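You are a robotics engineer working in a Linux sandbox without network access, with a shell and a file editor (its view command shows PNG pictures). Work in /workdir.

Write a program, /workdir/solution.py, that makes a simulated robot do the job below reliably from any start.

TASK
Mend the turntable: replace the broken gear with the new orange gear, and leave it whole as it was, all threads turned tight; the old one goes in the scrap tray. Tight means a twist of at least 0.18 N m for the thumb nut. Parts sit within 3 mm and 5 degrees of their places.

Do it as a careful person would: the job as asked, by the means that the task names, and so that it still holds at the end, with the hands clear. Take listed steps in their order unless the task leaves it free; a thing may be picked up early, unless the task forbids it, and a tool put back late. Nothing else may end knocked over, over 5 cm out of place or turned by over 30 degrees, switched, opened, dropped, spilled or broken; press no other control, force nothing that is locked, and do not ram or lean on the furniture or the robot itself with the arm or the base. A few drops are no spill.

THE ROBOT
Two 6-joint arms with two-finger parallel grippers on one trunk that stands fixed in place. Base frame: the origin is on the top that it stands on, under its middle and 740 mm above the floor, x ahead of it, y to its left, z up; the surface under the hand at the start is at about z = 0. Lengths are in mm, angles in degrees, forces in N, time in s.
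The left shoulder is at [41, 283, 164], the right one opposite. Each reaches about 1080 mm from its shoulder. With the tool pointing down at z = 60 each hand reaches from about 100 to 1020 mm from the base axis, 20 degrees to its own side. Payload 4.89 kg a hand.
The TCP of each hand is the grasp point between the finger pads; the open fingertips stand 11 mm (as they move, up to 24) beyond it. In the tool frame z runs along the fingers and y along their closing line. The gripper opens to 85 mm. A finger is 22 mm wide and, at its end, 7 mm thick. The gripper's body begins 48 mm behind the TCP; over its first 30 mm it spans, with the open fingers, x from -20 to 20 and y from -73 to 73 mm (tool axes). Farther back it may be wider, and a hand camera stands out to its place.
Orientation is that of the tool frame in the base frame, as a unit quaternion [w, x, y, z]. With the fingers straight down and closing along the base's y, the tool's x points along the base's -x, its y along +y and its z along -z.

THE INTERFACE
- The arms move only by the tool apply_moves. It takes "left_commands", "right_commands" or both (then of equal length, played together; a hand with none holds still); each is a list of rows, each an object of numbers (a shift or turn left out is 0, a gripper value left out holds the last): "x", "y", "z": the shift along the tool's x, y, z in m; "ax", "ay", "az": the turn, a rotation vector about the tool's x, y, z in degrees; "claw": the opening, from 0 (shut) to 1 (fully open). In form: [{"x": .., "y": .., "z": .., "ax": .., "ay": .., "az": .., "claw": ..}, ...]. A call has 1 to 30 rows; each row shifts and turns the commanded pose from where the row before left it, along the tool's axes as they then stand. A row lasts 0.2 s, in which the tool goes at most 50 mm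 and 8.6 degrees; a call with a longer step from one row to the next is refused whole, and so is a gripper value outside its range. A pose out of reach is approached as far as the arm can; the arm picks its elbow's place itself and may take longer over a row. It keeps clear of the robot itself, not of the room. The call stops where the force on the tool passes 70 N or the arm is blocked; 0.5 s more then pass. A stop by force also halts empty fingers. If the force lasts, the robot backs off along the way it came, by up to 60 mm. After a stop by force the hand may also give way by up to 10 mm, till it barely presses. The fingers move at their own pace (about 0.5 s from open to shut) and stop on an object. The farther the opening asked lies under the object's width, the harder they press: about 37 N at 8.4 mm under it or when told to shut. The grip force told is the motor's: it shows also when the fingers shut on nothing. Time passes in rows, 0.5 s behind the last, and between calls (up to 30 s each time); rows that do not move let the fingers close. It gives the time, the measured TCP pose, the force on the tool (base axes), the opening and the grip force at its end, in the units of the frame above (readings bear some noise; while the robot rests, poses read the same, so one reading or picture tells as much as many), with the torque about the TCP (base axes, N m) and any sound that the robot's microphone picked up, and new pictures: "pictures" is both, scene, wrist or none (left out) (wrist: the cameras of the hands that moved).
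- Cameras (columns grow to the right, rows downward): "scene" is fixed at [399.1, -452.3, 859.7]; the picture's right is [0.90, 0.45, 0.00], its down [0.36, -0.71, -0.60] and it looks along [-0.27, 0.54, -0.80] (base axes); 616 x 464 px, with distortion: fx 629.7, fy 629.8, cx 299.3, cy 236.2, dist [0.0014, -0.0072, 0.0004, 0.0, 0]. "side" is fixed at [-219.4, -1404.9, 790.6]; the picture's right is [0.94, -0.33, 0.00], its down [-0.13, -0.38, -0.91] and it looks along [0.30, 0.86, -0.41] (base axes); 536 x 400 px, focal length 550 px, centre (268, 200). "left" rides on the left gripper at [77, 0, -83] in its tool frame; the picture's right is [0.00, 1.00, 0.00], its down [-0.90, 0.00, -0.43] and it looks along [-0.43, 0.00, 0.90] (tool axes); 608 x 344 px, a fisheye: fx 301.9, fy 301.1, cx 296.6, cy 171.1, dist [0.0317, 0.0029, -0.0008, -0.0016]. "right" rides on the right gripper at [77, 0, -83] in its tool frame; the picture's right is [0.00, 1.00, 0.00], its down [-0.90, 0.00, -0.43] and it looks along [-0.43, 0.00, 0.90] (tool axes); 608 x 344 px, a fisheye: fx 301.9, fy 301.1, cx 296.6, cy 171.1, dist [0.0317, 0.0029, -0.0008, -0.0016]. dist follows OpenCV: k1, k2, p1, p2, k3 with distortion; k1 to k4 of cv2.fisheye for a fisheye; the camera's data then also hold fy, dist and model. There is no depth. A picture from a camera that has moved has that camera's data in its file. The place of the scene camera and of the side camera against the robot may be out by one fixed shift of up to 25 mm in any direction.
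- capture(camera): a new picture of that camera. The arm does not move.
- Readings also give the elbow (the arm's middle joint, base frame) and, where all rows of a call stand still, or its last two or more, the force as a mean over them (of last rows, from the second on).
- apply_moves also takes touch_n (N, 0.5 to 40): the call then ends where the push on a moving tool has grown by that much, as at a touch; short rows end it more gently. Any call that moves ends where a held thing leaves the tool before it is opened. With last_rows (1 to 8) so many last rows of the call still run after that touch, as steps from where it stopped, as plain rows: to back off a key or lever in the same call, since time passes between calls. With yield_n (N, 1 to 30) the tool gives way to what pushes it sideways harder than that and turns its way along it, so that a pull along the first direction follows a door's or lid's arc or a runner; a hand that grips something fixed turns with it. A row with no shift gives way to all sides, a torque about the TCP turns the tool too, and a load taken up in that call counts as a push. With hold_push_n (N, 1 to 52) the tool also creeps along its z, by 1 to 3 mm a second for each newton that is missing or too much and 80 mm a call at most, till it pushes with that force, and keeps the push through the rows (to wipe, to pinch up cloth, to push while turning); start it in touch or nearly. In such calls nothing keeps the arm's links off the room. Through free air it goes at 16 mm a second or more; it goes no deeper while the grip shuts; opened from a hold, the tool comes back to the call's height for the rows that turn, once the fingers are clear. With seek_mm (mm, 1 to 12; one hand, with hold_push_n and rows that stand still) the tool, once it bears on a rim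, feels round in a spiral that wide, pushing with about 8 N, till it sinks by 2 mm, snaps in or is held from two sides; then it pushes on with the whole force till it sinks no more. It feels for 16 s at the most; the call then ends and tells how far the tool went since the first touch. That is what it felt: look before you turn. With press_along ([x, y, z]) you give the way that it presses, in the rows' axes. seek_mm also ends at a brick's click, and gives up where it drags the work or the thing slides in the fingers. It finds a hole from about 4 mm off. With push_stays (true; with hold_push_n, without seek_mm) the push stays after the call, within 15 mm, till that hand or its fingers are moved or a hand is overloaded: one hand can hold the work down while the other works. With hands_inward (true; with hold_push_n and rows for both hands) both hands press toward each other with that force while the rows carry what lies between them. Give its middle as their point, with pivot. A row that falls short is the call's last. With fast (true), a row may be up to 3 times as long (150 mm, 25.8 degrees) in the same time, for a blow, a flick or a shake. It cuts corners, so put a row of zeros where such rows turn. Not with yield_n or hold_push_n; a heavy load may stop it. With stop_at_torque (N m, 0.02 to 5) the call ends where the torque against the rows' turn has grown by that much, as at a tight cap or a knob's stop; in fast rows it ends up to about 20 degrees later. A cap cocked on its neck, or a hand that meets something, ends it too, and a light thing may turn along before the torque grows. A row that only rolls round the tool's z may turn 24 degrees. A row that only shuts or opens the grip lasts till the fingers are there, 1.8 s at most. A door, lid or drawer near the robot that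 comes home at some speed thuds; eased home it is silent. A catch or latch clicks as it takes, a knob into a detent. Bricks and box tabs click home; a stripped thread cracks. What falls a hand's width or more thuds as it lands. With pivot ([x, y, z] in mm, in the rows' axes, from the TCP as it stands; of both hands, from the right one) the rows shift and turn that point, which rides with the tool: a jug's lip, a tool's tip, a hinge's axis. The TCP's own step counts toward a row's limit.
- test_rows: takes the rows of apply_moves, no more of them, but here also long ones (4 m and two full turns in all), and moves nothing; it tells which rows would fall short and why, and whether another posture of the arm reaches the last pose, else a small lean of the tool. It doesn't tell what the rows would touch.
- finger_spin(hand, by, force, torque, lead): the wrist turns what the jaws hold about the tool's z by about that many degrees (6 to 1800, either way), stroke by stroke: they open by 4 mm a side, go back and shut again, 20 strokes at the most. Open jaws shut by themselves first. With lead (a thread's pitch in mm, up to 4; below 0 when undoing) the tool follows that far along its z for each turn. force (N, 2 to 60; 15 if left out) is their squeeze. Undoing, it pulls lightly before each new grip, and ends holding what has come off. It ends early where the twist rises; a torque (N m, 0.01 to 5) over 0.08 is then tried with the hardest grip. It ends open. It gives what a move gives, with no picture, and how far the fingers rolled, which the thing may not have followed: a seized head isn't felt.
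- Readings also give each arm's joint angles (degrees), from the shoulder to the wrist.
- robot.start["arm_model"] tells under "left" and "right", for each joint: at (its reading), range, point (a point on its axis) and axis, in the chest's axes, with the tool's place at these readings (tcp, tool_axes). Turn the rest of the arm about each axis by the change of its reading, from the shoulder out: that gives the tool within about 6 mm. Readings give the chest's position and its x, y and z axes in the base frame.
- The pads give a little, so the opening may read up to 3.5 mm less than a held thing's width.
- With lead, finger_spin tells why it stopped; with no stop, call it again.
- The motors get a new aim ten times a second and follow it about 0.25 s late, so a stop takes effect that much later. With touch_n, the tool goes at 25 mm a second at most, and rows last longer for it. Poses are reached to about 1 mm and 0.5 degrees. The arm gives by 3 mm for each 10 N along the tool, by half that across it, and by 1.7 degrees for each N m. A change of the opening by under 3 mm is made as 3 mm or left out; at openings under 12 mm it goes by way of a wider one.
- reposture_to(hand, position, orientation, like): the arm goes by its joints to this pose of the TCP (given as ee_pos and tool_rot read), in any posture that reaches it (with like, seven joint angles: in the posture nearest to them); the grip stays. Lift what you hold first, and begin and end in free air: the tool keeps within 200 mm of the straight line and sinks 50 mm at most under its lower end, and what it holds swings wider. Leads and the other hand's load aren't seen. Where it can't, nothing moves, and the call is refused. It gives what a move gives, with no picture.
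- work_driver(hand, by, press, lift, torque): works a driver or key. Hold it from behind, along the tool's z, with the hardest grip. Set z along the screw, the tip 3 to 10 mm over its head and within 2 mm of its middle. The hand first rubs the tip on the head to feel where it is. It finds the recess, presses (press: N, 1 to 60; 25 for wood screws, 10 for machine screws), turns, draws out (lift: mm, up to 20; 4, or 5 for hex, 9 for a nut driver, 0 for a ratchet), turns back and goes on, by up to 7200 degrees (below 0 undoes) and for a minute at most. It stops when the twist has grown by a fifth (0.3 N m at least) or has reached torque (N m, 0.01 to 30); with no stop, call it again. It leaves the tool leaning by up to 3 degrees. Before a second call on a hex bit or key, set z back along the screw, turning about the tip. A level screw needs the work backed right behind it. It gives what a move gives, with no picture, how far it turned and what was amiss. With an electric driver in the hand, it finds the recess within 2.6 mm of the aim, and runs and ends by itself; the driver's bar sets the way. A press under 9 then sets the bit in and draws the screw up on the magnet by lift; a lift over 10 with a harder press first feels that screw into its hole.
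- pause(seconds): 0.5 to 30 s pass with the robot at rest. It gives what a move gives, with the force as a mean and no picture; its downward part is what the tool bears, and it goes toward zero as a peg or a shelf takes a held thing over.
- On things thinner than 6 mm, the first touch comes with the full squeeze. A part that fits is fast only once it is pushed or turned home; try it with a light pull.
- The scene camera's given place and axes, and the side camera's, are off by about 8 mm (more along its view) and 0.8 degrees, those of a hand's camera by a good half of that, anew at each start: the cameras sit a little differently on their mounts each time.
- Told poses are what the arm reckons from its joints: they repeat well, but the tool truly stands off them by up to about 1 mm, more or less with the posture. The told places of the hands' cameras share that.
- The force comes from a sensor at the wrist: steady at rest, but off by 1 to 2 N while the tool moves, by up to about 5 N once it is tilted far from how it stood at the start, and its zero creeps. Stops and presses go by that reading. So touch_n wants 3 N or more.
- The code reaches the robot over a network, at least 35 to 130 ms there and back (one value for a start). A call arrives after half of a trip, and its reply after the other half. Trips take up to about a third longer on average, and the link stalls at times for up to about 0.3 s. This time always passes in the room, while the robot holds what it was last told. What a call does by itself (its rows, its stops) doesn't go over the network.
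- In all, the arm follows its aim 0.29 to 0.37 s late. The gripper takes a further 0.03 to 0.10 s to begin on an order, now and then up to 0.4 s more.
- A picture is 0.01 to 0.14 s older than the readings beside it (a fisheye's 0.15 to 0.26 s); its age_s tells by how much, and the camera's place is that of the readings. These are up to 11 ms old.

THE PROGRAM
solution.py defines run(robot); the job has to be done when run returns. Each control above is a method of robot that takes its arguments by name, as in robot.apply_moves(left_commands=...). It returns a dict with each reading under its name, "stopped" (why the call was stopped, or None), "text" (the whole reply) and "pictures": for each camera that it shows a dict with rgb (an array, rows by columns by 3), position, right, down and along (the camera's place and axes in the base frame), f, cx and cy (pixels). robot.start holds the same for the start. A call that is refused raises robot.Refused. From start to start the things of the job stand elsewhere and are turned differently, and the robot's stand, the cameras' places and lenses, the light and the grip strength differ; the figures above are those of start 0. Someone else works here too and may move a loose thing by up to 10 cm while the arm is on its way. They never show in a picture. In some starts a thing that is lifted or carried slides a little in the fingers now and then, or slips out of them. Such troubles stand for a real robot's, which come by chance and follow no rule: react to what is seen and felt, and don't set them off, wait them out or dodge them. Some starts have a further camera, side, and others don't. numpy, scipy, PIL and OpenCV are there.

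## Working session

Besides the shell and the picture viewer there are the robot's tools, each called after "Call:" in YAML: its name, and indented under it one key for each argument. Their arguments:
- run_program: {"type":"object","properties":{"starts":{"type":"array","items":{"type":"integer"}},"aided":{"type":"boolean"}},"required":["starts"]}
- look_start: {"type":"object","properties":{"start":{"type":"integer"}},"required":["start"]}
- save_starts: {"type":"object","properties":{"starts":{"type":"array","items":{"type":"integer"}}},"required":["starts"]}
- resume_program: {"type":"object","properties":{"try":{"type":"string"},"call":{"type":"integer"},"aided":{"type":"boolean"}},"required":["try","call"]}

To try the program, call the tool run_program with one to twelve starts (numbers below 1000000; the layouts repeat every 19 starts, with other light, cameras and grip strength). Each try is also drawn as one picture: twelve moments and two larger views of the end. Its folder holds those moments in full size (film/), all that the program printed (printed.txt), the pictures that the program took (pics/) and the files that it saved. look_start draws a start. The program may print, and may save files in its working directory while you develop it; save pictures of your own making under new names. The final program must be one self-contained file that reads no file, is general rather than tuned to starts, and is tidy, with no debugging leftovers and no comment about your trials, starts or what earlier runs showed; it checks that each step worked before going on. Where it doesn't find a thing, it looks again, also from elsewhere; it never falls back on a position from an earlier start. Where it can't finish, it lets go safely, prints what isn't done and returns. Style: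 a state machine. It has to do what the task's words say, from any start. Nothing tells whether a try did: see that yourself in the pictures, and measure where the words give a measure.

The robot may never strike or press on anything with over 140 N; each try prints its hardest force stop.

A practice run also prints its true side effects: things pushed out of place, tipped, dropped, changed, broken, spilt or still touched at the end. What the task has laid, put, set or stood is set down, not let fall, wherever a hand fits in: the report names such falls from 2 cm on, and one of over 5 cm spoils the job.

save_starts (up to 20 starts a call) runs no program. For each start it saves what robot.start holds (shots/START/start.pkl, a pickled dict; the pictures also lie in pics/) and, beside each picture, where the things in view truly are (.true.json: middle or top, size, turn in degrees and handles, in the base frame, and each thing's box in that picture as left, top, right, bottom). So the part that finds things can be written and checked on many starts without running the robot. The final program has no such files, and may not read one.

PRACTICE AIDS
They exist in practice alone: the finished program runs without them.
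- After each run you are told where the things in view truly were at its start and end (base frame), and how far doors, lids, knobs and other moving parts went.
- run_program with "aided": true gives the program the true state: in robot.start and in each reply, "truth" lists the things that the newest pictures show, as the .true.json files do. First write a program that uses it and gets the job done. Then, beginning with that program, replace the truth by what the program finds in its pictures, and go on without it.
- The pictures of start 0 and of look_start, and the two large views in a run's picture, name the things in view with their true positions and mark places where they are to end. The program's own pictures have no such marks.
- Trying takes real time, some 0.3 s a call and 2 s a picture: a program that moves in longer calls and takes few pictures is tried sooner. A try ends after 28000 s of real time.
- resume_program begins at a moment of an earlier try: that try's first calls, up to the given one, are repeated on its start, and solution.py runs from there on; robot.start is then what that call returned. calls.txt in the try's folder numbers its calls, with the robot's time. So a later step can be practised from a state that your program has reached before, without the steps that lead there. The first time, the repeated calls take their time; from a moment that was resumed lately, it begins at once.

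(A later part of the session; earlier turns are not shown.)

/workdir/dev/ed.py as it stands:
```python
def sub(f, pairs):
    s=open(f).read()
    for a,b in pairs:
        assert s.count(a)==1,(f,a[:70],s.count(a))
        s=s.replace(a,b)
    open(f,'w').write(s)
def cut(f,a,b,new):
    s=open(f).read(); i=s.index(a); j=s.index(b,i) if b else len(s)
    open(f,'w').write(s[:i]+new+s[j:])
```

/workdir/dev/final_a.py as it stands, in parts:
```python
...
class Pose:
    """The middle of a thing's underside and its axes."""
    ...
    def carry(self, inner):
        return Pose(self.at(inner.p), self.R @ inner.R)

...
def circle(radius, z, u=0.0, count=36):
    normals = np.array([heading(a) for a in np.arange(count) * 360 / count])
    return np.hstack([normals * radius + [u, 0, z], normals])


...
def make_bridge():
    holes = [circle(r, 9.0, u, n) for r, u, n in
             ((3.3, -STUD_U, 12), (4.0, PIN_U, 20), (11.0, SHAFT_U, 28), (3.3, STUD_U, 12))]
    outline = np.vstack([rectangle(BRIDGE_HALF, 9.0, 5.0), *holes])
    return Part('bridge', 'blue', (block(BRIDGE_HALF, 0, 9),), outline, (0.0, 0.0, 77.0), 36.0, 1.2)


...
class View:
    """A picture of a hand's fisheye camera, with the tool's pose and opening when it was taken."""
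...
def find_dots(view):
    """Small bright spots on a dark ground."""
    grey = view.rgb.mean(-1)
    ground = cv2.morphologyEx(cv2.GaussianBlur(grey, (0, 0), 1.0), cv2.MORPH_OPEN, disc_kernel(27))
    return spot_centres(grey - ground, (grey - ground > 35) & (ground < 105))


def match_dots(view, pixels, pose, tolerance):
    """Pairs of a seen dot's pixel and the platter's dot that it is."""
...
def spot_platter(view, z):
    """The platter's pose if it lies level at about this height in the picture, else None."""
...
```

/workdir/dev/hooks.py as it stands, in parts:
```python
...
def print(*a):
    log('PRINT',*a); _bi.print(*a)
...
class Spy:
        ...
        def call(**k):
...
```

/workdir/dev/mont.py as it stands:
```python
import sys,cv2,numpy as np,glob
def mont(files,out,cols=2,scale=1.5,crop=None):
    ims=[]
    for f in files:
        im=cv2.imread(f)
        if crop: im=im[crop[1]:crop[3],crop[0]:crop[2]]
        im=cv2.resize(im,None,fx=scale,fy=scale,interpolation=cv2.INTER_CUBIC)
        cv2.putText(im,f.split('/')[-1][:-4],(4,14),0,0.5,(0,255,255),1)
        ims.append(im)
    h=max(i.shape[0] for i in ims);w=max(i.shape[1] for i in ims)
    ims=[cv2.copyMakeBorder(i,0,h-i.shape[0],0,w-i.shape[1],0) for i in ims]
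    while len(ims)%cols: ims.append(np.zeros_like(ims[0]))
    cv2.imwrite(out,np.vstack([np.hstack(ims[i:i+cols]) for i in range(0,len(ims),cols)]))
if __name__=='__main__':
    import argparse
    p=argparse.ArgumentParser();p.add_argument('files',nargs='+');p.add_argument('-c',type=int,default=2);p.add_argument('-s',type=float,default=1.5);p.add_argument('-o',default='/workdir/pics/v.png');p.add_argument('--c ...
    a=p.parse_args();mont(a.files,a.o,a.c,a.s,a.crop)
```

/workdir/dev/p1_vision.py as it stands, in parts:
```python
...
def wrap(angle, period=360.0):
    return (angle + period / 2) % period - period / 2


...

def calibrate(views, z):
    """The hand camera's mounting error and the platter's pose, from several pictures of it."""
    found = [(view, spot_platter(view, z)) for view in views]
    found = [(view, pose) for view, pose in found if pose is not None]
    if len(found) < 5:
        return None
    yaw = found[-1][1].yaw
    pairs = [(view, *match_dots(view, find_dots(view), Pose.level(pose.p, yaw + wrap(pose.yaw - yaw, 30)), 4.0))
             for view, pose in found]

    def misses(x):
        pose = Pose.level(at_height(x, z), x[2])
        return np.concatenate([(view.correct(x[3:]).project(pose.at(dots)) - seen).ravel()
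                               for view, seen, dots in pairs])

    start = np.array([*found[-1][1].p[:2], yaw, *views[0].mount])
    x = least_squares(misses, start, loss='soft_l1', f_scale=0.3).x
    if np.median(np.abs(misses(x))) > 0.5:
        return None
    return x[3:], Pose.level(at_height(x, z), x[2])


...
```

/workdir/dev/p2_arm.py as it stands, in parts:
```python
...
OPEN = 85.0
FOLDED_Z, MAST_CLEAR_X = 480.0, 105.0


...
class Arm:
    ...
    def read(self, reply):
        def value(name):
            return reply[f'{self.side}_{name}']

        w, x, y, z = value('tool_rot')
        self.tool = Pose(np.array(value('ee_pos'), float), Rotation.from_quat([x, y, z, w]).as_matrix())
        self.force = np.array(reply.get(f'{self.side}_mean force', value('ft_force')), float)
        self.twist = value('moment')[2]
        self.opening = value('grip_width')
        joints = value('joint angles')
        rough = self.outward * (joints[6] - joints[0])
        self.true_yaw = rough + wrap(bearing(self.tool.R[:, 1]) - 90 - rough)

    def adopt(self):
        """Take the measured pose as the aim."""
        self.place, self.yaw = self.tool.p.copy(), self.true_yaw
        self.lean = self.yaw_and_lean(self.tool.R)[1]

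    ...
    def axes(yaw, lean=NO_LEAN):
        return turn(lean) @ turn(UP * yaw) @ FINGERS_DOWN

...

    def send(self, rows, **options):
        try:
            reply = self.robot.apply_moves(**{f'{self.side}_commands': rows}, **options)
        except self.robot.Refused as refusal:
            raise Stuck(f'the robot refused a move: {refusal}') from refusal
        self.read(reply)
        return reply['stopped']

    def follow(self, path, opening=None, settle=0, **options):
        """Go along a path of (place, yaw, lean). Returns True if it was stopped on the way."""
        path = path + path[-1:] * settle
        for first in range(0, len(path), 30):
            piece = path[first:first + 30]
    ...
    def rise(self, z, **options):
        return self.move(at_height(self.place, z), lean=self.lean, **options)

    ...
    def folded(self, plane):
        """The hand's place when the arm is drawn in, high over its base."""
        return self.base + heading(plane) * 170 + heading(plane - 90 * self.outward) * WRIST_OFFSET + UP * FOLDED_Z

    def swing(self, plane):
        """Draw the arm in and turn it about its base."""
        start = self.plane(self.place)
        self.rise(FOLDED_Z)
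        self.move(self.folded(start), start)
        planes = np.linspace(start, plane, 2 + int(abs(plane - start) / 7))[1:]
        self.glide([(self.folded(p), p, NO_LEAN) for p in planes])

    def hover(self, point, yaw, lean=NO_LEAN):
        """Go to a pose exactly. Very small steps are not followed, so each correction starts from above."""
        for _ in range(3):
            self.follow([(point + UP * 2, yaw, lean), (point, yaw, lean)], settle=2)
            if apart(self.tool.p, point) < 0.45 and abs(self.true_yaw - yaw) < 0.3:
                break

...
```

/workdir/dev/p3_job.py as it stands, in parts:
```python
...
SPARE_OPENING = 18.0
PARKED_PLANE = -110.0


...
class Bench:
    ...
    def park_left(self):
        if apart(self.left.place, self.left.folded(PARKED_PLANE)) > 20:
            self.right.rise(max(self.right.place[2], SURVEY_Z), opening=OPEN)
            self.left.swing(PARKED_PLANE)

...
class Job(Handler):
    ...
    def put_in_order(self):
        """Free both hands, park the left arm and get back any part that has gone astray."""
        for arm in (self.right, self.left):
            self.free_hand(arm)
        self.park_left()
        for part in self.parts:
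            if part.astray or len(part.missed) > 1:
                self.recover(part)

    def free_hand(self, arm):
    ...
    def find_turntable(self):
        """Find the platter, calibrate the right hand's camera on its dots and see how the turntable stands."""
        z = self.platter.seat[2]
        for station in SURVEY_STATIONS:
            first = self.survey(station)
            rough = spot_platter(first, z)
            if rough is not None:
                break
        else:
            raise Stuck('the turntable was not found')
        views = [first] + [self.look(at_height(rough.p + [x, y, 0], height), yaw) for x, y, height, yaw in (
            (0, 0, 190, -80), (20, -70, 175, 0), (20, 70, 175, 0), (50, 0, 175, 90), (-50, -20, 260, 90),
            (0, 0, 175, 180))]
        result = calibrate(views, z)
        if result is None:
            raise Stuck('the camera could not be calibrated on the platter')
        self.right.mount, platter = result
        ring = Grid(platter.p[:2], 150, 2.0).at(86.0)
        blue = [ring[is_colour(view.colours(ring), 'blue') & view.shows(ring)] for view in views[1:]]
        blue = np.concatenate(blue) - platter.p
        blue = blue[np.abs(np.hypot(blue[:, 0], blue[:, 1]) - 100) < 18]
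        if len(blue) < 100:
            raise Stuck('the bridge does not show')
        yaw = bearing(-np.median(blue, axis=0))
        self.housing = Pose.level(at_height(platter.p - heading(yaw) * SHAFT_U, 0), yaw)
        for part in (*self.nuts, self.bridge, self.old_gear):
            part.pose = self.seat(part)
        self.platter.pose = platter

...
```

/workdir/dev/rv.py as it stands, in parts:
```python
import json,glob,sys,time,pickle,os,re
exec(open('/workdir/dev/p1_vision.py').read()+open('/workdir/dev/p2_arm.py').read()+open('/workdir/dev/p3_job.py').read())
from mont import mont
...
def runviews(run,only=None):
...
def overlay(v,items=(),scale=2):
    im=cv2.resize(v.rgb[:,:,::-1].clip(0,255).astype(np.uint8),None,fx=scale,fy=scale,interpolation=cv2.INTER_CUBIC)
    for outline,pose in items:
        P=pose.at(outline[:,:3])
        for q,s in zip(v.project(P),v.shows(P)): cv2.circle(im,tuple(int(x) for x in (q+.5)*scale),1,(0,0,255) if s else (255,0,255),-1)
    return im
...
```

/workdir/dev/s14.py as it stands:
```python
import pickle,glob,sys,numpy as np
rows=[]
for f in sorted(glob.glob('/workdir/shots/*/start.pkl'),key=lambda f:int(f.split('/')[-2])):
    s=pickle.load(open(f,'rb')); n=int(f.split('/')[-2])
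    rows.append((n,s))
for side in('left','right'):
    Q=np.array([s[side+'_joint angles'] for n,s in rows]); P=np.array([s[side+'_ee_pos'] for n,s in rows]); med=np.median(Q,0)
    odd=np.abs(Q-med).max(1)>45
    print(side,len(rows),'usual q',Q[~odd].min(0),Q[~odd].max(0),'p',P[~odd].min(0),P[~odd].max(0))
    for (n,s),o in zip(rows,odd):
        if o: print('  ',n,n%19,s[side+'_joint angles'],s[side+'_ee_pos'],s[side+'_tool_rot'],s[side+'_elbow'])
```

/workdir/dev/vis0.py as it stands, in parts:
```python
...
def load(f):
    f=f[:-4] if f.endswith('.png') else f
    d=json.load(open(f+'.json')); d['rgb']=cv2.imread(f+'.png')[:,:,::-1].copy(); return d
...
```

```bash
cd /workdir; python3 dev/s14.py; python3 - <<'E'
import pickle,glob,numpy as np
rows=sorted(((int(f.split('/')[-2]),pickle.load(open(f,'rb'))) for f in glob.glob('/workdir/shots/*/start.pkl')),key=lambda r:(r[0]%19,r[0]))
for n,s in rows:
    if n%19 in (2,3,4): print(n%19,n,s['left_ee_pos'],s['left_joint angles'][:4],s['right_ee_pos'])
E
```

```text
left 81 usual q [-46.5 -47.3   0.   79.9  70.3  89.9 -46.5] [ 18.9  15.7   0.  129.4 102.4  90.1  18.9] p [237.3 110.  258.1] [665.4 650.3 367. ]
   2 2 [-7.3, -49.3, 0.0, 126.7, 77.5, 90.1, -7.4] [236.5, 308.1, 284.4] [0.001, 0.001, 1.0, 0.001] [-258.9, 372.0, 441.0]
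   78 2 [167.6, -92.3, 0.0, 78.5, -13.8, 90.0, 167.6] [440.1, 640.2, 285.6] [0.0, 0.0, 1.0, 0.0] [473.0, 518.0, 147.0]
right 81 usual q [-10.1 -10.7   0.   64.7  86.2  89.9 -10. ] [ 42.9  29.4   0.  105.2 102.7  90.1  42.9] p [ 382.9 -381.8  258.5] [664.3  93.8 366.8]
2 2 [236.5, 308.1, 284.4] [-7.3, -49.3, 0.0, 126.7] [388.4, 9.0, 362.2]
2 78 [440.1, 640.2, 285.6] [167.6, -92.3, 0.0, 78.5] [387.1, 30.6, 329.2]
2 1009 [653.5, 282.3, 272.0] [0.4, 14.6, 0.0, 84.4] [560.6, 26.6, 301.9]
2 1028 [653.1, 281.6, 272.3] [0.4, 14.6, 0.0, 84.4] [385.8, 50.5, 340.6]
2 1047 [238.7, 306.3, 320.5] [-6.8, -47.3, 0.0, 121.0] [468.6, 75.3, 266.5]
2 1066 [252.0, 295.0, 261.6] [-2.8, -45.6, 0.0, 129.4] [384.7, 54.3, 303.3]
2 1085 [652.8, 282.3, 271.5] [0.4, 14.6, 0.0, 84.4] [472.1, 51.6, 264.6]
2 1104 [237.3, 307.6, 343.9] [-7.2, -46.5, 0.0, 117.2] [561.1, 3.5, 304.7]
2 1123 [259.2, 289.1, 334.4] [-1.0, -41.8, 0.0, 117.7] [553.3, 93.8, 264.2]
2 1142 [239.0, 306.0, 350.4] [-6.7, -45.8, 0.0, 116.1] [389.2, 5.1, 352.0]
2 1161 [246.1, 300.1, 312.8] [-4.5, -45.7, 0.0, 121.8] [473.7, 12.8, 318.3]
2 1180 [270.3, 278.5, 346.8] [2.0, -38.6, 0.0, 114.9] [384.2, 58.5, 340.5]
3 3 [518.4, 547.4, 329.9] [-31.9, -4.7, 0.0, 97.0] [382.9, 62.8, 318.5]
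3 1010 [407.9, 583.9, 367.0] [-45.6, -17.8, 0.0, 101.9] [472.1, 49.3, 302.2]
3 1029 [463.8, 650.3, 359.2] [-46.5, -6.3, 0.0, 94.2] [474.4, 20.6, 265.7]
3 1048 [501.8, 608.2, 361.1] [-39.3, -4.2, 0.0, 91.9] [473.9, 8.4, 322.4]
4 4 [499.6, 470.7, 275.6] [-24.2, -8.7, 0.0, 108.5] [560.3, -33.5, 309.5]
4 1011 [478.6, 401.9, 314.2] [-16.2, -12.9, 0.0, 106.1] [560.1, -34.0, 311.8]
4 1030 [429.1, 431.4, 363.1] [-23.0, -20.0, 0.0, 103.9] [387.9, 24.4, 345.5]
4 1049 [416.4, 495.6, 329.3] [-33.6, -21.1, 0.0, 109.5] [474.5, -10.3, 267.4]
```

```bash
cd /workdir/dev; ls ../runs/021_start74/pics/*right.png | head -9; cat > c7.py <<'E'
from rv import *
run=sys.argv[1]
def told_views(run,n=8,skip=1):
    vs=[]
    for f in sorted(glob.glob(f'/workdir/runs/{run}/pics/*right.json'))[skip:skip+n]:
        d=json.load(open(f)); d['rgb']=cv2.imread(f[:-5]+'.png')[:,:,::-1].copy(); vs.append((f,d))
    return vs
ims=[]
for f,d in told_views(run):
    v=View(d,Pose(np.array(d['position'],float),np.eye(3)),85,None); px=find_dots(v); p=spot_platter(v,107.0)
    print(f[-14:],len(px),None if p is None else (p.p.round(1),round(p.yaw,1),len(match_dots(v,px,p,4)[0])))
    im=v.rgb[:,:,::-1].astype(np.uint8).copy()
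    for q in px: cv2.circle(im,tuple(int(t) for t in q),2,(0,0,255),-1)
    ims.append(im)
cv2.imwrite('/workdir/pics/v.png',np.vstack([np.hstack(ims[i:i+2]) for i in range(0,6,2)]))
E
python3 c7.py 021_start74
```

```text
../runs/021_start74/pics/000_right.png
../runs/021_start74/pics/008_right.png
../runs/021_start74/pics/010_right.png
../runs/021_start74/pics/013_right.png
../runs/021_start74/pics/015_right.png
../runs/021_start74/pics/018_right.png
../runs/021_start74/pics/020_right.png
../runs/021_start74/pics/023_right.png
../runs/021_start74/pics/026_right.png
008_right.json 29 (array([265.4,  89.9, 107. ]), -0.2, 24)
010_right.json 31 (array([264.3,  88.4, 107. ]), 0.4, 10)
013_right.json 39 None
015_right.json 28 None
018_right.json 26 None
020_right.json 31 (array([275.9,  86.1, 107. ]), -0.1, 24)
023_right.json 28 None
026_right.json 37 (array([265.4,  89.7, 107. ]), -0.2, 24)
```

View /workdir/pics/v.png

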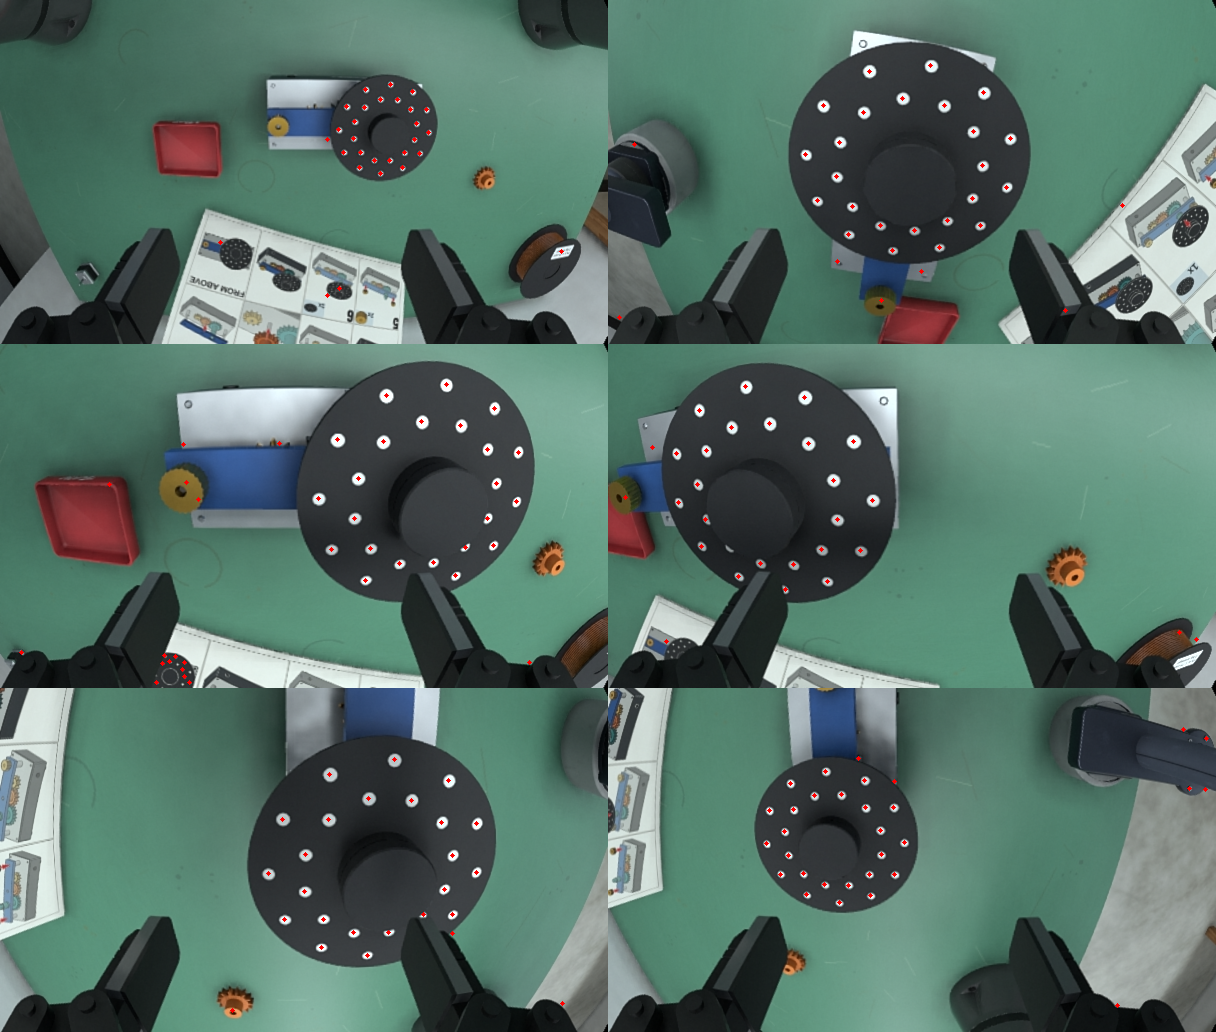

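```bash
cd /workdir/dev; cat > e8.py <<'E'
from ed import *
sub('p1_vision.py',[
('''def calibrate(views, z):
    """The hand camera's mounting error and the platter's pose, from several pictures of it."""
    found = [(view, spot_platter(view, z)) for view in views]
''','''def sight_platter(view, z):
    """The same before the camera is calibrated, when the platter may seem a good deal higher or lower."""
    pixels, poses = find_dots(view), [spot_platter(view, z + error) for error in range(-24, 25, 6)]
    return max(filter(None, poses), key=lambda pose: len(match_dots(view, pixels, pose, 1.5)[0]), default=None)


def calibrate(views, z):
    """The hand camera's mounting error and the platter's pose, from several pictures of it."""
    found = [(view, sight_platter(view, z)) for view in views]
'''),
])
sub('p2_arm.py',[
('''        joints = value('joint angles')
        rough = self.outward * (joints[6] - joints[0])
''','''        self.joints = value('joint angles')
        rough = self.outward * (self.joints[6] - self.joints[0])
'''),
('''    def send(self, rows, **options):
        try:
            reply = self.robot.apply_moves(**{f'{self.side}_commands': rows}, **options)
        except''','''    def call(self, control, **arguments):
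        try:
            reply = control(**arguments)
        except'''),
('''        return reply['stopped']

''','''        return reply['stopped']

    def send(self, rows, **options):
        return self.call(self.robot.apply_moves, **{f'{self.side}_commands': rows}, **options)

'''),
('''    def hover(self''','''    def raise_elbow(self):
        """An arm that stands elbow down, with its base turned away from the hand, swings over into the usual posture."""
        turned = -self.outward * self.joints[0]
        if abs(wrap(turned - self.plane(self.place))) > 90:
            plane = float(np.clip(turned, PARKED_PLANE, -PARKED_PLANE))
            x, y, z, w = Rotation.from_matrix(self.axes(plane)).as_quat().tolist()
            self.rise(FOLDED_Z)
            self.call(self.robot.reposture_to, hand=self.side, position=self.folded(plane).tolist(),
                      orientation=[w, x, y, z], like=[-self.outward * plane, -45, 0, 100, 55, 90, 0])
            self.adopt()
            self.swing(0.0)

    def hover(self'''),
("FOLDED_Z, MAST_CLEAR_X = 480.0, 105.0\n","FOLDED_Z, PARKED_PLANE, MAST_CLEAR_X = 480.0, -110.0, 105.0\n"),
])
sub('p3_job.py',[
("PARKED_PLANE = -110.0\n",""),
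("rough = spot_platter(first, z)","rough = sight_platter(first, z)"),
("""            self.free_hand(arm)
        self.park_left()""","""            self.free_hand(arm)
            arm.raise_elbow()
        self.park_left()"""),
])
E
python3 e8.py; python3 build.py; python3 lint.py
cat > c8.py <<'E'
from rv import *
for run in sorted(glob.glob('/workdir/runs/021_*')):
    fs=sorted(glob.glob(run+'/pics/*right.json'))[1:8]
    if len(fs)<7: continue
    vs=[]
    for f in fs:
        d=json.load(open(f)); d['rgb']=cv2.imread(f[:-5]+'.png')[:,:,::-1].copy()
        vs.append(View(d,Pose(np.array(d['position'],float),np.eye(3)),85,None))
    t=time.process_time(); r=calibrate(vs,107.0)
    print(run[-7:],None if r is None else (r[0].round(1),r[1].p.round(1)),'%.1fs'%(time.process_time()-t))
E
python3 c8.py
```

```text
built 1979
undefined {'EXTRA'}
self attrs set()
unused ['arms', 'Refused', 'job']
long [901] lines 1868
start69 (array([-0.7, -2.4,  4.8, -0.3,  0.1,  0.4]), array([319.9,  39. , 107. ])) 2.3s
start70 (array([-3.6, -3.8, -1.3,  0.3,  0.2,  0.3]), array([319.1, 140.5, 107. ])) 2.2s
start71 (array([-3.7,  3.9,  2.9,  0.3, -0.2, -0.1]), array([220.5, 140.7, 107. ])) 2.2s
start72 (array([ 1.2, -5.2, -5.3,  0.2,  0.2, -0.1]), array([319.8,  40.9, 107. ])) 2.1s
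start73 (array([ 3.6, -0.9,  0. , -0.2,  0.1,  0.1]), array([220. ,  39.1, 107. ])) 2.4s
start74 (array([ 2.6, -1.2, 14.7, -0.6,  0.1, -0.1]), array([270.3,  89.3, 107. ])) 2.1s
start75 (array([-1.1, -2.9,  3.6, -0.6,  0.1, -0. ]), array([319.4, 140.6, 107. ])) 2.4s
start76 (array([ 0.5, -2.5, -1.4, -0.5,  0.2, -0. ]), array([221.3,  40. , 107. ])) 2.2s
start77 (array([ 3.1, -4.9, -0.9, -0.4,  0.2,  0.1]), array([268.7,  88.9, 107. ])) 2.3s
start79 (array([ -3.4,  -0.8, -10.7,   0.1,   0.1,   0.1]), array([219.7, 190.9, 107. ])) 2.5s
start80 (array([ 0.4, -0.2, -6. ,  0.1,  0.3, -0.3]), array([270.6, 188.8, 107. ])) 2.6s
```

Call:
run_program:
  starts: [72,73,74,78]
  aided: true

```text
start 72: the program ran to its end; ended at 861 s after 402 calls; force stops 0; side effects: none; picture: runs/026_start72/film.png
truly, at the start (base frame, mm): teal gear middle [320.0, 40.0, 85.0], turned -90.0 degrees; orange gear middle [396.0, 156.0, 13.0], turned -7.0 degrees; blue bridge middle [320.0, 0.0, 82.0], turned -90.0 degrees; dotted platter middle [320.0, 40.0, 120.0], turned -90.0 degrees; thumb nut middle [320.0, 90.0, 94.0], turned -90.0 degrees; thumb nut middle [320.0, -90.0, 94.0], turned -90.0 degrees; broken gear middle [320.0, -7.0, 63.0], turned -90.0 degrees; scrap tray top [431.0, -292.0, 4.0], turned -69.0 degrees; scrap tray middle [431.0, -292.0, 11.0], turned -69.0 degrees; leaflet middle [628.0, -49.0, 133.0], turned -96.0 degrees; turntable housing middle [320.0, 0.0, 49.0], turned -90.0 degrees
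truly, at the end (base frame, mm): teal gear middle [320.0, 39.0, 85.0], turned -90.0 degrees; orange gear middle [320.0, -8.0, 63.0], turned -12.0 degrees; blue bridge middle [320.0, -1.0, 81.0], turned -90.0 degrees; dotted platter middle [320.0, 38.0, 120.0], turned -91.0 degrees; thumb nut middle [320.0, -91.0, 94.0], turned 48.0 degrees; broken gear middle [431.0, -293.0, 17.0], turned -90.0 degrees; scrap tray top [431.0, -292.0, 4.0], turned -69.0 degrees; turntable housing middle [320.0, -1.0, 49.0], turned -90.0 degrees; leaflet middle [628.0, -49.0, 133.0], turned -96.0 degrees

start 73: the program ran to its end; ended at 832 s after 402 calls; force stops 0; side effects: none; picture: runs/026_start73/film.png
truly, at the start (base frame, mm): teal gear middle [220.0, 40.0, 85.0], turned -90.0 degrees; orange gear middle [270.0, 208.0, 13.0], turned -93.0 degrees; blue bridge middle [220.0, 0.0, 82.0], turned -90.0 degrees; dotted platter middle [220.0, 40.0, 120.0], turned -90.0 degrees; thumb nut middle [220.0, -90.0, 94.0], turned -90.0 degrees; broken gear middle [220.0, -7.0, 63.0], turned -90.0 degrees; scrap tray top [305.0, -290.0, 4.0], turned -110.0 degrees; leaflet middle [484.0, 79.0, 133.0], turned -81.0 degrees; stepper motor middle [600.0, -580.0, 31.0], turned -75.0 degrees; scrap tray middle [305.0, -290.0, 11.0], turned -110.0 degrees
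truly, at the end (base frame, mm): teal gear middle [219.0, 40.0, 85.0], turned -90.0 degrees; orange gear middle [219.0, -7.0, 63.0], turned -90.0 degrees; blue bridge middle [219.0, 0.0, 81.0], turned -90.0 degrees; dotted platter middle [219.0, 40.0, 120.0], turned -91.0 degrees; thumb nut middle [219.0, -90.0, 94.0], turned -26.0 degrees; broken gear middle [307.0, -293.0, 17.0], turned -90.0 degrees; scrap tray top [305.0, -290.0, 4.0], turned -110.0 degrees; turntable housing middle [219.0, 0.0, 49.0], turned -90.0 degrees; leaflet middle [484.0, 79.0, 133.0], turned -81.0 degrees

start 74: the program ran to its end; ended at 890 s after 413 calls; force stops 0; side effects: none; picture: runs/026_start74/film.png
truly, at the start (base frame, mm): teal gear middle [270.0, 90.0, 85.0], turned -90.0 degrees; orange gear middle [391.0, 335.0, 13.0], turned 26.0 degrees; blue bridge middle [270.0, 50.0, 82.0], turned -90.0 degrees; dotted platter middle [270.0, 90.0, 120.0], turned -90.0 degrees; thumb nut middle [270.0, 140.0, 94.0], turned -90.0 degrees; thumb nut middle [270.0, -40.0, 94.0], turned -90.0 degrees; broken gear middle [270.0, 43.0, 63.0], turned -90.0 degrees; scrap tray top [333.0, -195.0, 4.0], turned -93.0 degrees; leaflet middle [617.0, -19.0, 133.0], turned -110.0 degrees; scrap tray middle [333.0, -195.0, 11.0], turned -93.0 degrees; filament spool middle [620.0, 610.0, 32.0], turned -90.0 degrees; turntable housing middle [270.0, 50.0, 49.0], turned -90.0 degrees
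truly, at the end (base frame, mm): teal gear middle [269.0, 90.0, 85.0], turned -90.0 degrees; orange gear middle [270.0, 43.0, 63.0], turned 12.0 degrees; blue bridge middle [270.0, 50.0, 81.0], turned -89.0 degrees; dotted platter middle [269.0, 90.0, 120.0], turned -91.0 degrees; thumb nut middle [269.0, 139.0, 94.0], turned 38.0 degrees; thumb nut middle [270.0, -41.0, 94.0], turned 18.0 degrees; broken gear middle [334.0, -197.0, 17.0], turned -90.0 degrees; scrap tray top [333.0, -195.0, 4.0], turned -93.0 degrees; turntable housing middle [270.0, 49.0, 49.0], turned -90.0 degrees; scrap tray middle [333.0, -195.0, 11.0], turned -93.0 degrees; leaflet middle [617.0, -19.0, 133.0], turned -110.0 degrees

start 78: the program ran to its end; ended at 1083 s after 510 calls; force stops 0; side effects: none; picture: runs/026_start78/film.png
truly, at the start (base frame, mm): teal gear middle [220.0, 240.0, 85.0], turned -90.0 degrees; orange gear middle [410.0, 268.0, 13.0], turned 159.0 degrees; blue bridge middle [220.0, 200.0, 82.0], turned -90.0 degrees; dotted platter middle [220.0, 240.0, 120.0], turned -90.0 degrees; thumb nut middle [220.0, 290.0, 94.0], turned -90.0 degrees; thumb nut middle [220.0, 110.0, 94.0], turned -90.0 degrees; broken gear middle [220.0, 193.0, 63.0], turned -90.0 degrees; scrap tray top [306.0, -93.0, 4.0], turned -92.0 degrees; filament spool middle [570.0, 760.0, 32.0], turned -90.0 degrees; leaflet middle [563.0, 110.0, 133.0], turned -91.0 degrees; scrap tray middle [306.0, -93.0, 11.0], turned -92.0 degrees; turntable housing middle [220.0, 200.0, 49.0], turned -90.0 degrees
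truly, at the end (base frame, mm): teal gear middle [219.0, 239.0, 85.0], turned -90.0 degrees; orange gear middle [219.0, 192.0, 63.0], turned 167.0 degrees; blue bridge middle [219.0, 199.0, 81.0], turned -90.0 degrees; dotted platter middle [218.0, 239.0, 120.0], turned -88.0 degrees; thumb nut middle [219.0, 288.0, 94.0], turned 0.0 degrees; thumb nut middle [218.0, 108.0, 94.0], turned -13.0 degrees; broken gear middle [306.0, -93.0, 17.0], turned -90.0 degrees; scrap tray top [306.0, -93.0, 4.0], turned -92.0 degrees; turntable housing middle [219.0, 198.0, 49.0], turned -90.0 degrees; leaflet middle [563.0, 110.0, 133.0], turned -91.0 degrees
fit the bridge: the bridge does not go home
fit the bridge: the bridge does not come off
fit the bridge: the bridge does not show in its place
fit the bridge: the bridge does not come off
```

```bash
cd /workdir; head -16 runs/026_start78/log.txt | cut -c1-190; echo ...; awk '/STATE fit the bridge/{f=1} f{print; n++} n>95{exit}' runs/026_start78/log.txt | grep -v "^  truth \[" | cut -c1-200 | tail -72
```

```text
  #1 1.7 l n5 438.9 640.1 480.3 y0.0 f -0.2 0.4 0.0 mz 0.02 w 85.0 g0   
  #2 6.0 l n0 -123.2 305.6 479.8 y-110.0 f -0.2 0.2 0.2 mz 0.02 w 85.0 g0 {'hand': 'left', 'position': [-123.1225429298895, 305.74093352870955, 480.0], 'orientation': [0.0, 0.819152044288991
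  #3 7.0 l n1 -123.1 305.7 480.0 y-110.0 f -0.5 0.1 0.1 mz 0.01 w 85.0 g0   
  #4 8.0 l n1 -123.2 305.8 480.0 y-110.0 f -0.3 0.0 0.3 mz 0.01 w 85.0 g0   
  #5 12.0 l n16 230.0 286.7 481.3 y0.1 f -0.6 -0.5 0.8 mz 0.0 w 85.0 g0   
  #6 13.2 r n2 387.1 30.6 379.8 y0.0 f -0.3 -0.1 -0.7 mz -0.02 w 85.0 g0   
  #7 14.2 l n1 230.0 286.6 480.2 y0.1 f -0.7 -0.5 1.2 mz 0.01 w 85.0 g0   
  #8 15.2 l n1 230.0 286.6 480.2 y0.1 f -0.6 -0.7 1.1 mz 0.01 w 85.0 g0   
  #9 19.1 l n16 -123.4 307.0 478.9 y-110.2 f -0.7 0.0 0.7 mz 0.0 w 85.0 g0   
STATE find the turntable call 9 t 19.1 housing None cpu 0
  #10 21.7 r n9 229.6 -20.0 379.6 y0.0 f 0.2 0.2 -0.4 mz 0.0 w 85.0 g0   
  fit_dots V11 P(219.3,270.1,83.0 y0.6 t0.0) arr (0.00,0.00,1.00) 6.00 => [P(217.4,267.2,83.0 y-1.3 t0.0) 2]
  fit_dots V11 P(222.7,261.7,89.0 y0.4 t0.0) arr (0.00,0.00,1.00) 6.00 => [P(221.0,259.8,89.0 y-0.4 t0.0) 2]
  fit_dots V11 P(215.9,255.6,95.0 y-1.2 t0.0) arr (0.00,0.00,1.00) 6.00 => [P(218.3,255.7,95.0 y-0.5 t0.0) 0]
  fit_dots V11 P(215.7,251.3,101.0 y-0.9 t0.0) arr (0.00,0.00,1.00) 6.00 => [P(217.2,251.3,101.0 y-0.5 t0.0) 8]
  fit_dots V11 P(215.6,247.0,107.0 y-0.7 t0.0) arr (0.00,0.00,1.00) 6.00 => [P(216.1,246.9,107.0 y-0.5 t0.0) 24]
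...
  #242 501.2 r n14 220.9 200.3 158.1 y-269.7 f 0.2 0.1 -1.7 mz 0.01 w 35.9 g38   
     inhand bridge (0.30,-0.04,20.10) dyaw 180 tilt 0
  truth blue bridge [221.0, 200.0, 138.0] -90.0 0
  fit_outline [V243] arr P(221.0,199.9,133.3 y90.2 t0.2) arr (0.00,0.00,1.00) => [P(220.8,200.6,133.6 y90.2 t0.2) 0.79]
  fit_outline [V243] arr P(221.0,199.9,130.3 y90.2 t0.2) arr (0.00,0.00,1.00) => [P(220.8,199.7,133.6 y90.2 t0.2) 0.77]
  fit_outline [V243] arr P(221.0,199.9,127.3 y90.2 t0.2) arr (0.00,0.00,1.00) => [P(220.8,194.9,133.5 y90.2 t0.2) 0.61]
  fit_outline [V243] arr P(221.0,199.9,124.3 y90.2 t0.2) arr (0.00,0.00,1.00) => [P(220.8,194.9,133.5 y90.2 t0.2) 0.60]
  fit_outline [V243] arr P(221.0,199.9,133.3 y90.2 t0.2) arr (0.00,0.00,1.00) => [P(220.8,201.0,133.3 y90.2 t0.2) 0.78]
  #244 502.3 r n1 220.2 199.0 151.2 y-269.7 f 0.2 0.7 -1.1 mz 0.01 w 35.9 g38   
     inhand bridge (-0.00,0.26,20.20) dyaw 180 tilt 0
  #245 503.9 r n4 220.8 198.7 149.8 y89.8 f 0.2 0.1 -0.9 mz 0.0 w 35.9 g38   
     inhand bridge (-0.30,-0.14,19.80) dyaw -180 tilt 0
  #246 505.5 r n4 220.8 198.7 149.9 y89.8 f -0.3 -0.2 -1.5 mz 0.0 w 35.9 g38   
     inhand bridge (-0.30,-0.14,19.90) dyaw -180 tilt 0
  #247 507.1 r n4 220.8 198.8 150.1 y-269.7 f 0.5 -0.4 -1.7 mz 0.01 w 35.9 g38   
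     inhand bridge (-0.20,-0.14,20.10) dyaw 180 tilt 0
  #248 509.2 r n14 220.8 199.4 131.5 y-269.7 f 0.2 -0.9 0.3 mz 0.0 w 35.9 g38 {'touch_n': 6}  STOP the force on the tool 
     inhand bridge (0.43,-0.17,20.50) dyaw 180 tilt 0
  #249 514.9 r n3 220.6 197.6 122.7 y89.5 f -0.4 -0.8 5.4 mz -0.01 w 35.9 g38 {'hold_push_n': 9, 'seek_mm': 1.5} {'the right tool went since the first touch': [-0.2, -2.1, -8.8]} STOP it sank and bear
     inhand bridge (0.75,0.40,19.69) dyaw 179 tilt 10
  #250 516.1 r n7 220.7 197.5 122.7 y89.6 f 0.1 -0.4 -0.8 mz 0.03 w 35.9 g38 {'touch_n': 6}  STOP the force on the tool 
     inhand bridge (0.61,-0.47,19.69) dyaw -180 tilt 10
  #251 520.1 r n16 220.6 197.5 122.3 y89.5 f -1.3 -2.5 5.5 mz -0.18 w 35.9 g38 {'hold_push_n': 6}  
     inhand bridge (0.63,0.34,20.30) dyaw 180 tilt 10
  #252 521.3 r n6 220.7 197.3 121.6 y89.7 f 0.5 -0.7 -0.8 mz 0.07 w 35.9 g37 {'touch_n': 6}  STOP the force on the tool 
     inhand bridge (0.46,-0.52,19.60) dyaw -180 tilt 11
  #253 526.1 r n3 219.8 197.0 121.2 y89.7 f -0.4 -1.5 5.6 mz 0.04 w 35.9 g38 {'hold_push_n': 9, 'seek_mm': 2.5} {'the right tool went since the first touch': [-1.0, -0.3, -0.4]} STOP it sank and bears
     inhand bridge (0.20,-0.25,20.22) dyaw -180 tilt 11
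  #254 527.3 r n6 220.0 197.0 121.1 y89.6 f -0.2 -0.6 0.1 mz 0.01 w 35.9 g38 {'touch_n': 6}  STOP the force on the tool 
     inhand bridge (0.22,-0.03,20.12) dyaw -180 tilt 11
  #255 531.3 r n16 220.3 197.0 120.9 y89.2 f -0.6 -2.6 6.0 mz 0.02 w 35.9 g38 {'hold_push_n': 6}  
     inhand bridge (0.24,0.31,19.92) dyaw 180 tilt 11
  #256 532.5 r n6 220.3 196.9 120.9 y89.3 f -0.3 -0.4 0.1 mz 0.02 w 35.9 g38 {'touch_n': 6}  STOP the force on the tool 
     inhand bridge (0.20,0.36,19.93) dyaw 180 tilt 11
  #257 536.7 r n3 220.1 196.8 120.9 y89.3 f -0.6 -2.1 5.5 mz 0.02 w 35.9 g38 {'hold_push_n': 9, 'seek_mm': 3.5} {'the right tool went since the first touch': [-0.2, -0.1, 0.0]} STOP it sank and bears 
     inhand bridge (0.13,0.19,19.94) dyaw 180 tilt 12
  #258 537.9 r n6 220.1 196.8 120.9 y89.3 f -0.2 0.3 0.4 mz 0.02 w 35.9 g38 {'touch_n': 6}  STOP the force on the tool 
     inhand bridge (0.13,0.19,19.94) dyaw 180 tilt 12
  #259 541.9 r n16 220.2 196.9 120.8 y89.2 f -1.2 -1.5 6.5 mz 0.01 w 35.9 g38 {'hold_push_n': 6}  
     inhand bridge (0.16,0.29,19.83) dyaw 180 tilt 12
PRINT fit the bridge: the bridge does not go home
  #260 543.5 r n6 220.1 196.4 125.3 y89.2 f -0.2 -2.0 -2.7 mz -0.01 w 35.9 g38 {'touch_n': 10}  STOP the force on the tool 
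     inhand bridge (0.67,0.21,20.30) dyaw 180 tilt 14
  #261 544.5 r n1 220.2 196.6 124.4 y89.2 f -0.2 0.8 0.9 mz 0.0 w 35.9 g38   
     inhand bridge (0.70,0.31,19.39) dyaw 180 tilt 13
  #262 545.9 r n5 220.2 195.9 126.2 y89.2 f -0.1 -0.2 -2.0 mz -0.02 w 35.9 g38 {'touch_n': 10}  STOP the force on the tool 
     inhand bridge (0.28,0.26,20.23) dyaw 180 tilt 14
  #263 546.9 r n1 220.0 196.5 124.6 y89.2 f 0.4 2.4 0.9 mz 0.01 w 35.9 g38   
     inhand bridge (0.80,0.08,19.59) dyaw 180 tilt 13
  #264 548.2 r n5 219.9 195.7 126.8 y89.2 f -0.6 0.4 -2.5 mz -0.03 w 35.9 g37 {'touch_n': 10}  STOP the force on the tool 
     inhand bridge (0.21,-0.04,19.84) dyaw 180 tilt 15
  #265 549.2 r n1 220.1 196.4 125.2 y89.2 f 0.1 2.1 -0.1 mz 0.0 w 35.9 g37   
     inhand bridge (0.74,0.18,20.19) dyaw 180 tilt 14
  #266 550.7 r n5 219.8 195.3 127.8 y89.3 f 0.0 -1.1 -4.3 mz -0.03 w 35.9 g38 {'touch_n': 10}  STOP the force on the tool 
     inhand bridge (-0.13,-0.13,19.87) dyaw 180 tilt 15
  #267 551.6 r n1 219.9 196.0 126.4 y89.2 f 0.3 2.3 0.3 mz 0.01 w 35.9 g38   
     inhand bridge (0.27,-0.04,20.42) dyaw 180 tilt 14
  #268 553.0 r n4 219.2 195.2 128.5 y89.3 f -0.7 0.0 -3.9 mz -0.05 w 35.9 g38 {'touch_n': 10}  STOP the force on the tool 
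     inhand bridge (0.71,0.20,20.50) dyaw 180 tilt 15
  #269 553.9 r n1 219.4 195.6 126.9 y89.3 f 0.2 3.8 -0.8 mz 0.04 w 35.9 g38   
     inhand bridge (-0.04,0.47,19.95) dyaw 180 tilt 14
  #270 555.5 r n1 219.5 195.7 126.6 y89.3 f -0.1 0.5 -0.9 mz 0.01 w 50.3 g0   
  #271 556.5 r n1 218.9 194.7 144.7 y89.3 f -0.2 0.0 -1.1 mz -0.02 w 50.3 g0   
PRINT fit the bridge: the bridge does not come off
STATE fit the bridge call 271 t 556.5 housing P(220.4,199.6,0.0 y90.0 t0.0) cpu 16
  #272 560.5 r n15 260.4 199.7 171.7 y0.1 f -0.3 0.1 -0.4 mz -0.01 w 85.0 g0   
  #274 567.0 r n26 180.5 199.7 171.5 y-180.2 f 0.4 0.2 -0.6 mz 0.01 w 85.0 g0   
  fit_outline [V273 V275] arr P(219.4,199.6,0.0 y90.0 t0.0) arr (0.00,0.00,1.00) => [P(219.7,199.6,0.0 y89.7 t0.0) 0.58]
  fit_outline [V273 V275] arr P(219.7,199.6,77.0 y89.7 t0.0) arr => [P(219.5,201.4,82.0 y89.7 t0.0) 0.21]
  fit_outline [V273 V275] arr P(219.7,199.6,80.0 y89.7 t0.0) arr => [P(219.3,200.0,83.2 y89.7 t0.0) 0.22]
  fit_outline [V273 V275] arr P(219.7,199.6,83.0 y89.7 t0.0) arr => [P(219.4,199.9,83.6 y89.7 t0.0) 0.19]
  fit_outline [V273 V275] arr P(219.7,199.6,89.0 y89.7 t0.0) arr => [P(219.4,198.6,89.8 y89.7 t0.0) 0.20]
```

```bash
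cd /workdir; cat > dev/st1.py <<'E'
import glob,re,collections,sys
C=collections.defaultdict(list)
for f in sorted(sum((glob.glob('/workdir/runs/%s_*/log.txt'%a) for a in sys.argv[1:]),[])):
    state='';ev=[]
    for l in open(f):
        if l.startswith('STATE'): state=l.split(' call')[0][6:]; ev=[]
        if state.startswith('fit') and 'hold_push_n' in l and ('seek' in l or 'n16' in l): ev.append(('S' if 'seek' in l else 'W')+l.split()[6])
        if l.startswith('  insert'): C[state].append((f.split('/')[-2].replace('_start','_'),tuple(ev),l.split('=> ')[-1].strip())); ev=[]
        if 'does not go home' in l: C[state].append((f.split('/')[-2].replace('_start','_'),tuple(ev),'FAIL')); ev=[]
for s,v in C.items():
    r=[float(x[2]) for x in v if x[2]!='FAIL']
    print(s,len(v),'short %.1f..%.1f'%(min(r),max(r)),[(a,' '.join(b),c) for a,b,c in v if b])
E
python3 dev/st1.py 011 012 014 015 017 018 026; cd dev; cat > g3.py <<'E'
from rv import *
v=runviews('026_start78',[243])[243]
br=make_bridge(); pose=v.tool.carry(Pose(*v.held[1:]))
cv2.imwrite('/workdir/pics/v.png',overlay(v,[(br.outline,pose)]))
E
python3 g3.py
```

```text
fit the new gear 54 short -0.5..0.5 [('014_25', 'S88.2', '-0.30'), ('014_30', 'S87.9', '0.20'), ('015_44', 'S87.9', '-0.20'), ('017_51', 'S88.4', '-0.20'), ('018_62', 'S88.2', '-0.10'), ('018_65', 'S88.4', '0.00'), ('026_74', 'S87.9', '-0.20')]
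fit the bridge 53 short -0.6..0.6 [('012_26', 'S101.3', '-0.01'), ('014_26', 'S101.7', '-0.10'), ('014_27', 'S100.8', '-0.60'), ('014_28', 'S101.7', '0.19'), ('015_41', 'S101.4', '-0.09'), ('015_42', 'S100.9', '-0.19'), ('015_47', 'S101.6', '0.09'), ('015_49', 'S101.4', '-0.20'), ('017_31', 'S101.4', '0.10'), ('017_35', 'S100.9', '0.41'), ('017_53', 'S101.2', '0.01'), ('017_54', 'S101.3', '0.00'), ('018_58', 'S100.8', '0.00'), ('018_60', 'S101.7', '-0.21'), ('018_61', 'S104.3', '0.41'), ('018_68', 'S100.7', '-0.50'), ('026_74', 'S101.6', '-0.10'), ('026_78', 'S122.7 W122.3 S121.2 W120.9 S120.9 W120.8', 'FAIL')]
fit the far nut 50 short -2.1..0.4 [('014_23', 'S116.5', '-2.00'), ('017_31', 'S117.8', '-1.00'), ('017_32', 'S117.0', '-1.10'), ('017_54', 'S116.7', '-1.50'), ('018_59', 'S119.9', '-1.16'), ('018_60', 'S118.0', '-0.70'), ('026_72', 'S116.3', '-2.10'), ('026_73', 'S117.7', '-0.90'), ('026_74', 'S118.3', '-0.60'), ('026_78', 'S117.4', '-0.90')]
fit the near nut 49 short -2.4..-0.3 [('014_19', 'S115.9', '-1.90'), ('014_20', 'S116.8', '-0.90'), ('014_23', 'S117.3', '-0.99'), ('015_41', 'S118.1', '-0.79'), ('015_46', 'S116.2', '-2.30'), ('017_31', 'S117.9', '-0.90'), ('017_34', 'S117.3', '-1.00'), ('017_54', 'S116.3', '-2.40'), ('017_55', 'S116.7', '-1.30'), ('018_59', 'S117.0', '-1.90'), ('018_61', 'S115.7', '-2.20'), ('018_62', 'S117.3', '-1.10'), ('018_68', 'S117.5', '-0.70')]
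fit the platter 51 short -0.5..0.5 [('011_23', 'S149.9 W150.0 S150.2 W150.0 S150.2 W149.5', 'FAIL'), ('012_21', 'S139.1', '-0.20'), ('014_29', 'S148.1 W148.3 S148.4 W148.2 S147.3 W147.3', 'FAIL'), ('015_41', 'S138.4', '-0.20'), ('015_44', 'S138.3', '-0.30'), ('015_49', 'S138.9', '0.20'), ('018_61', 'S139.2', '0.20'), ('018_62', 'S139.0', '-0.10')]
```

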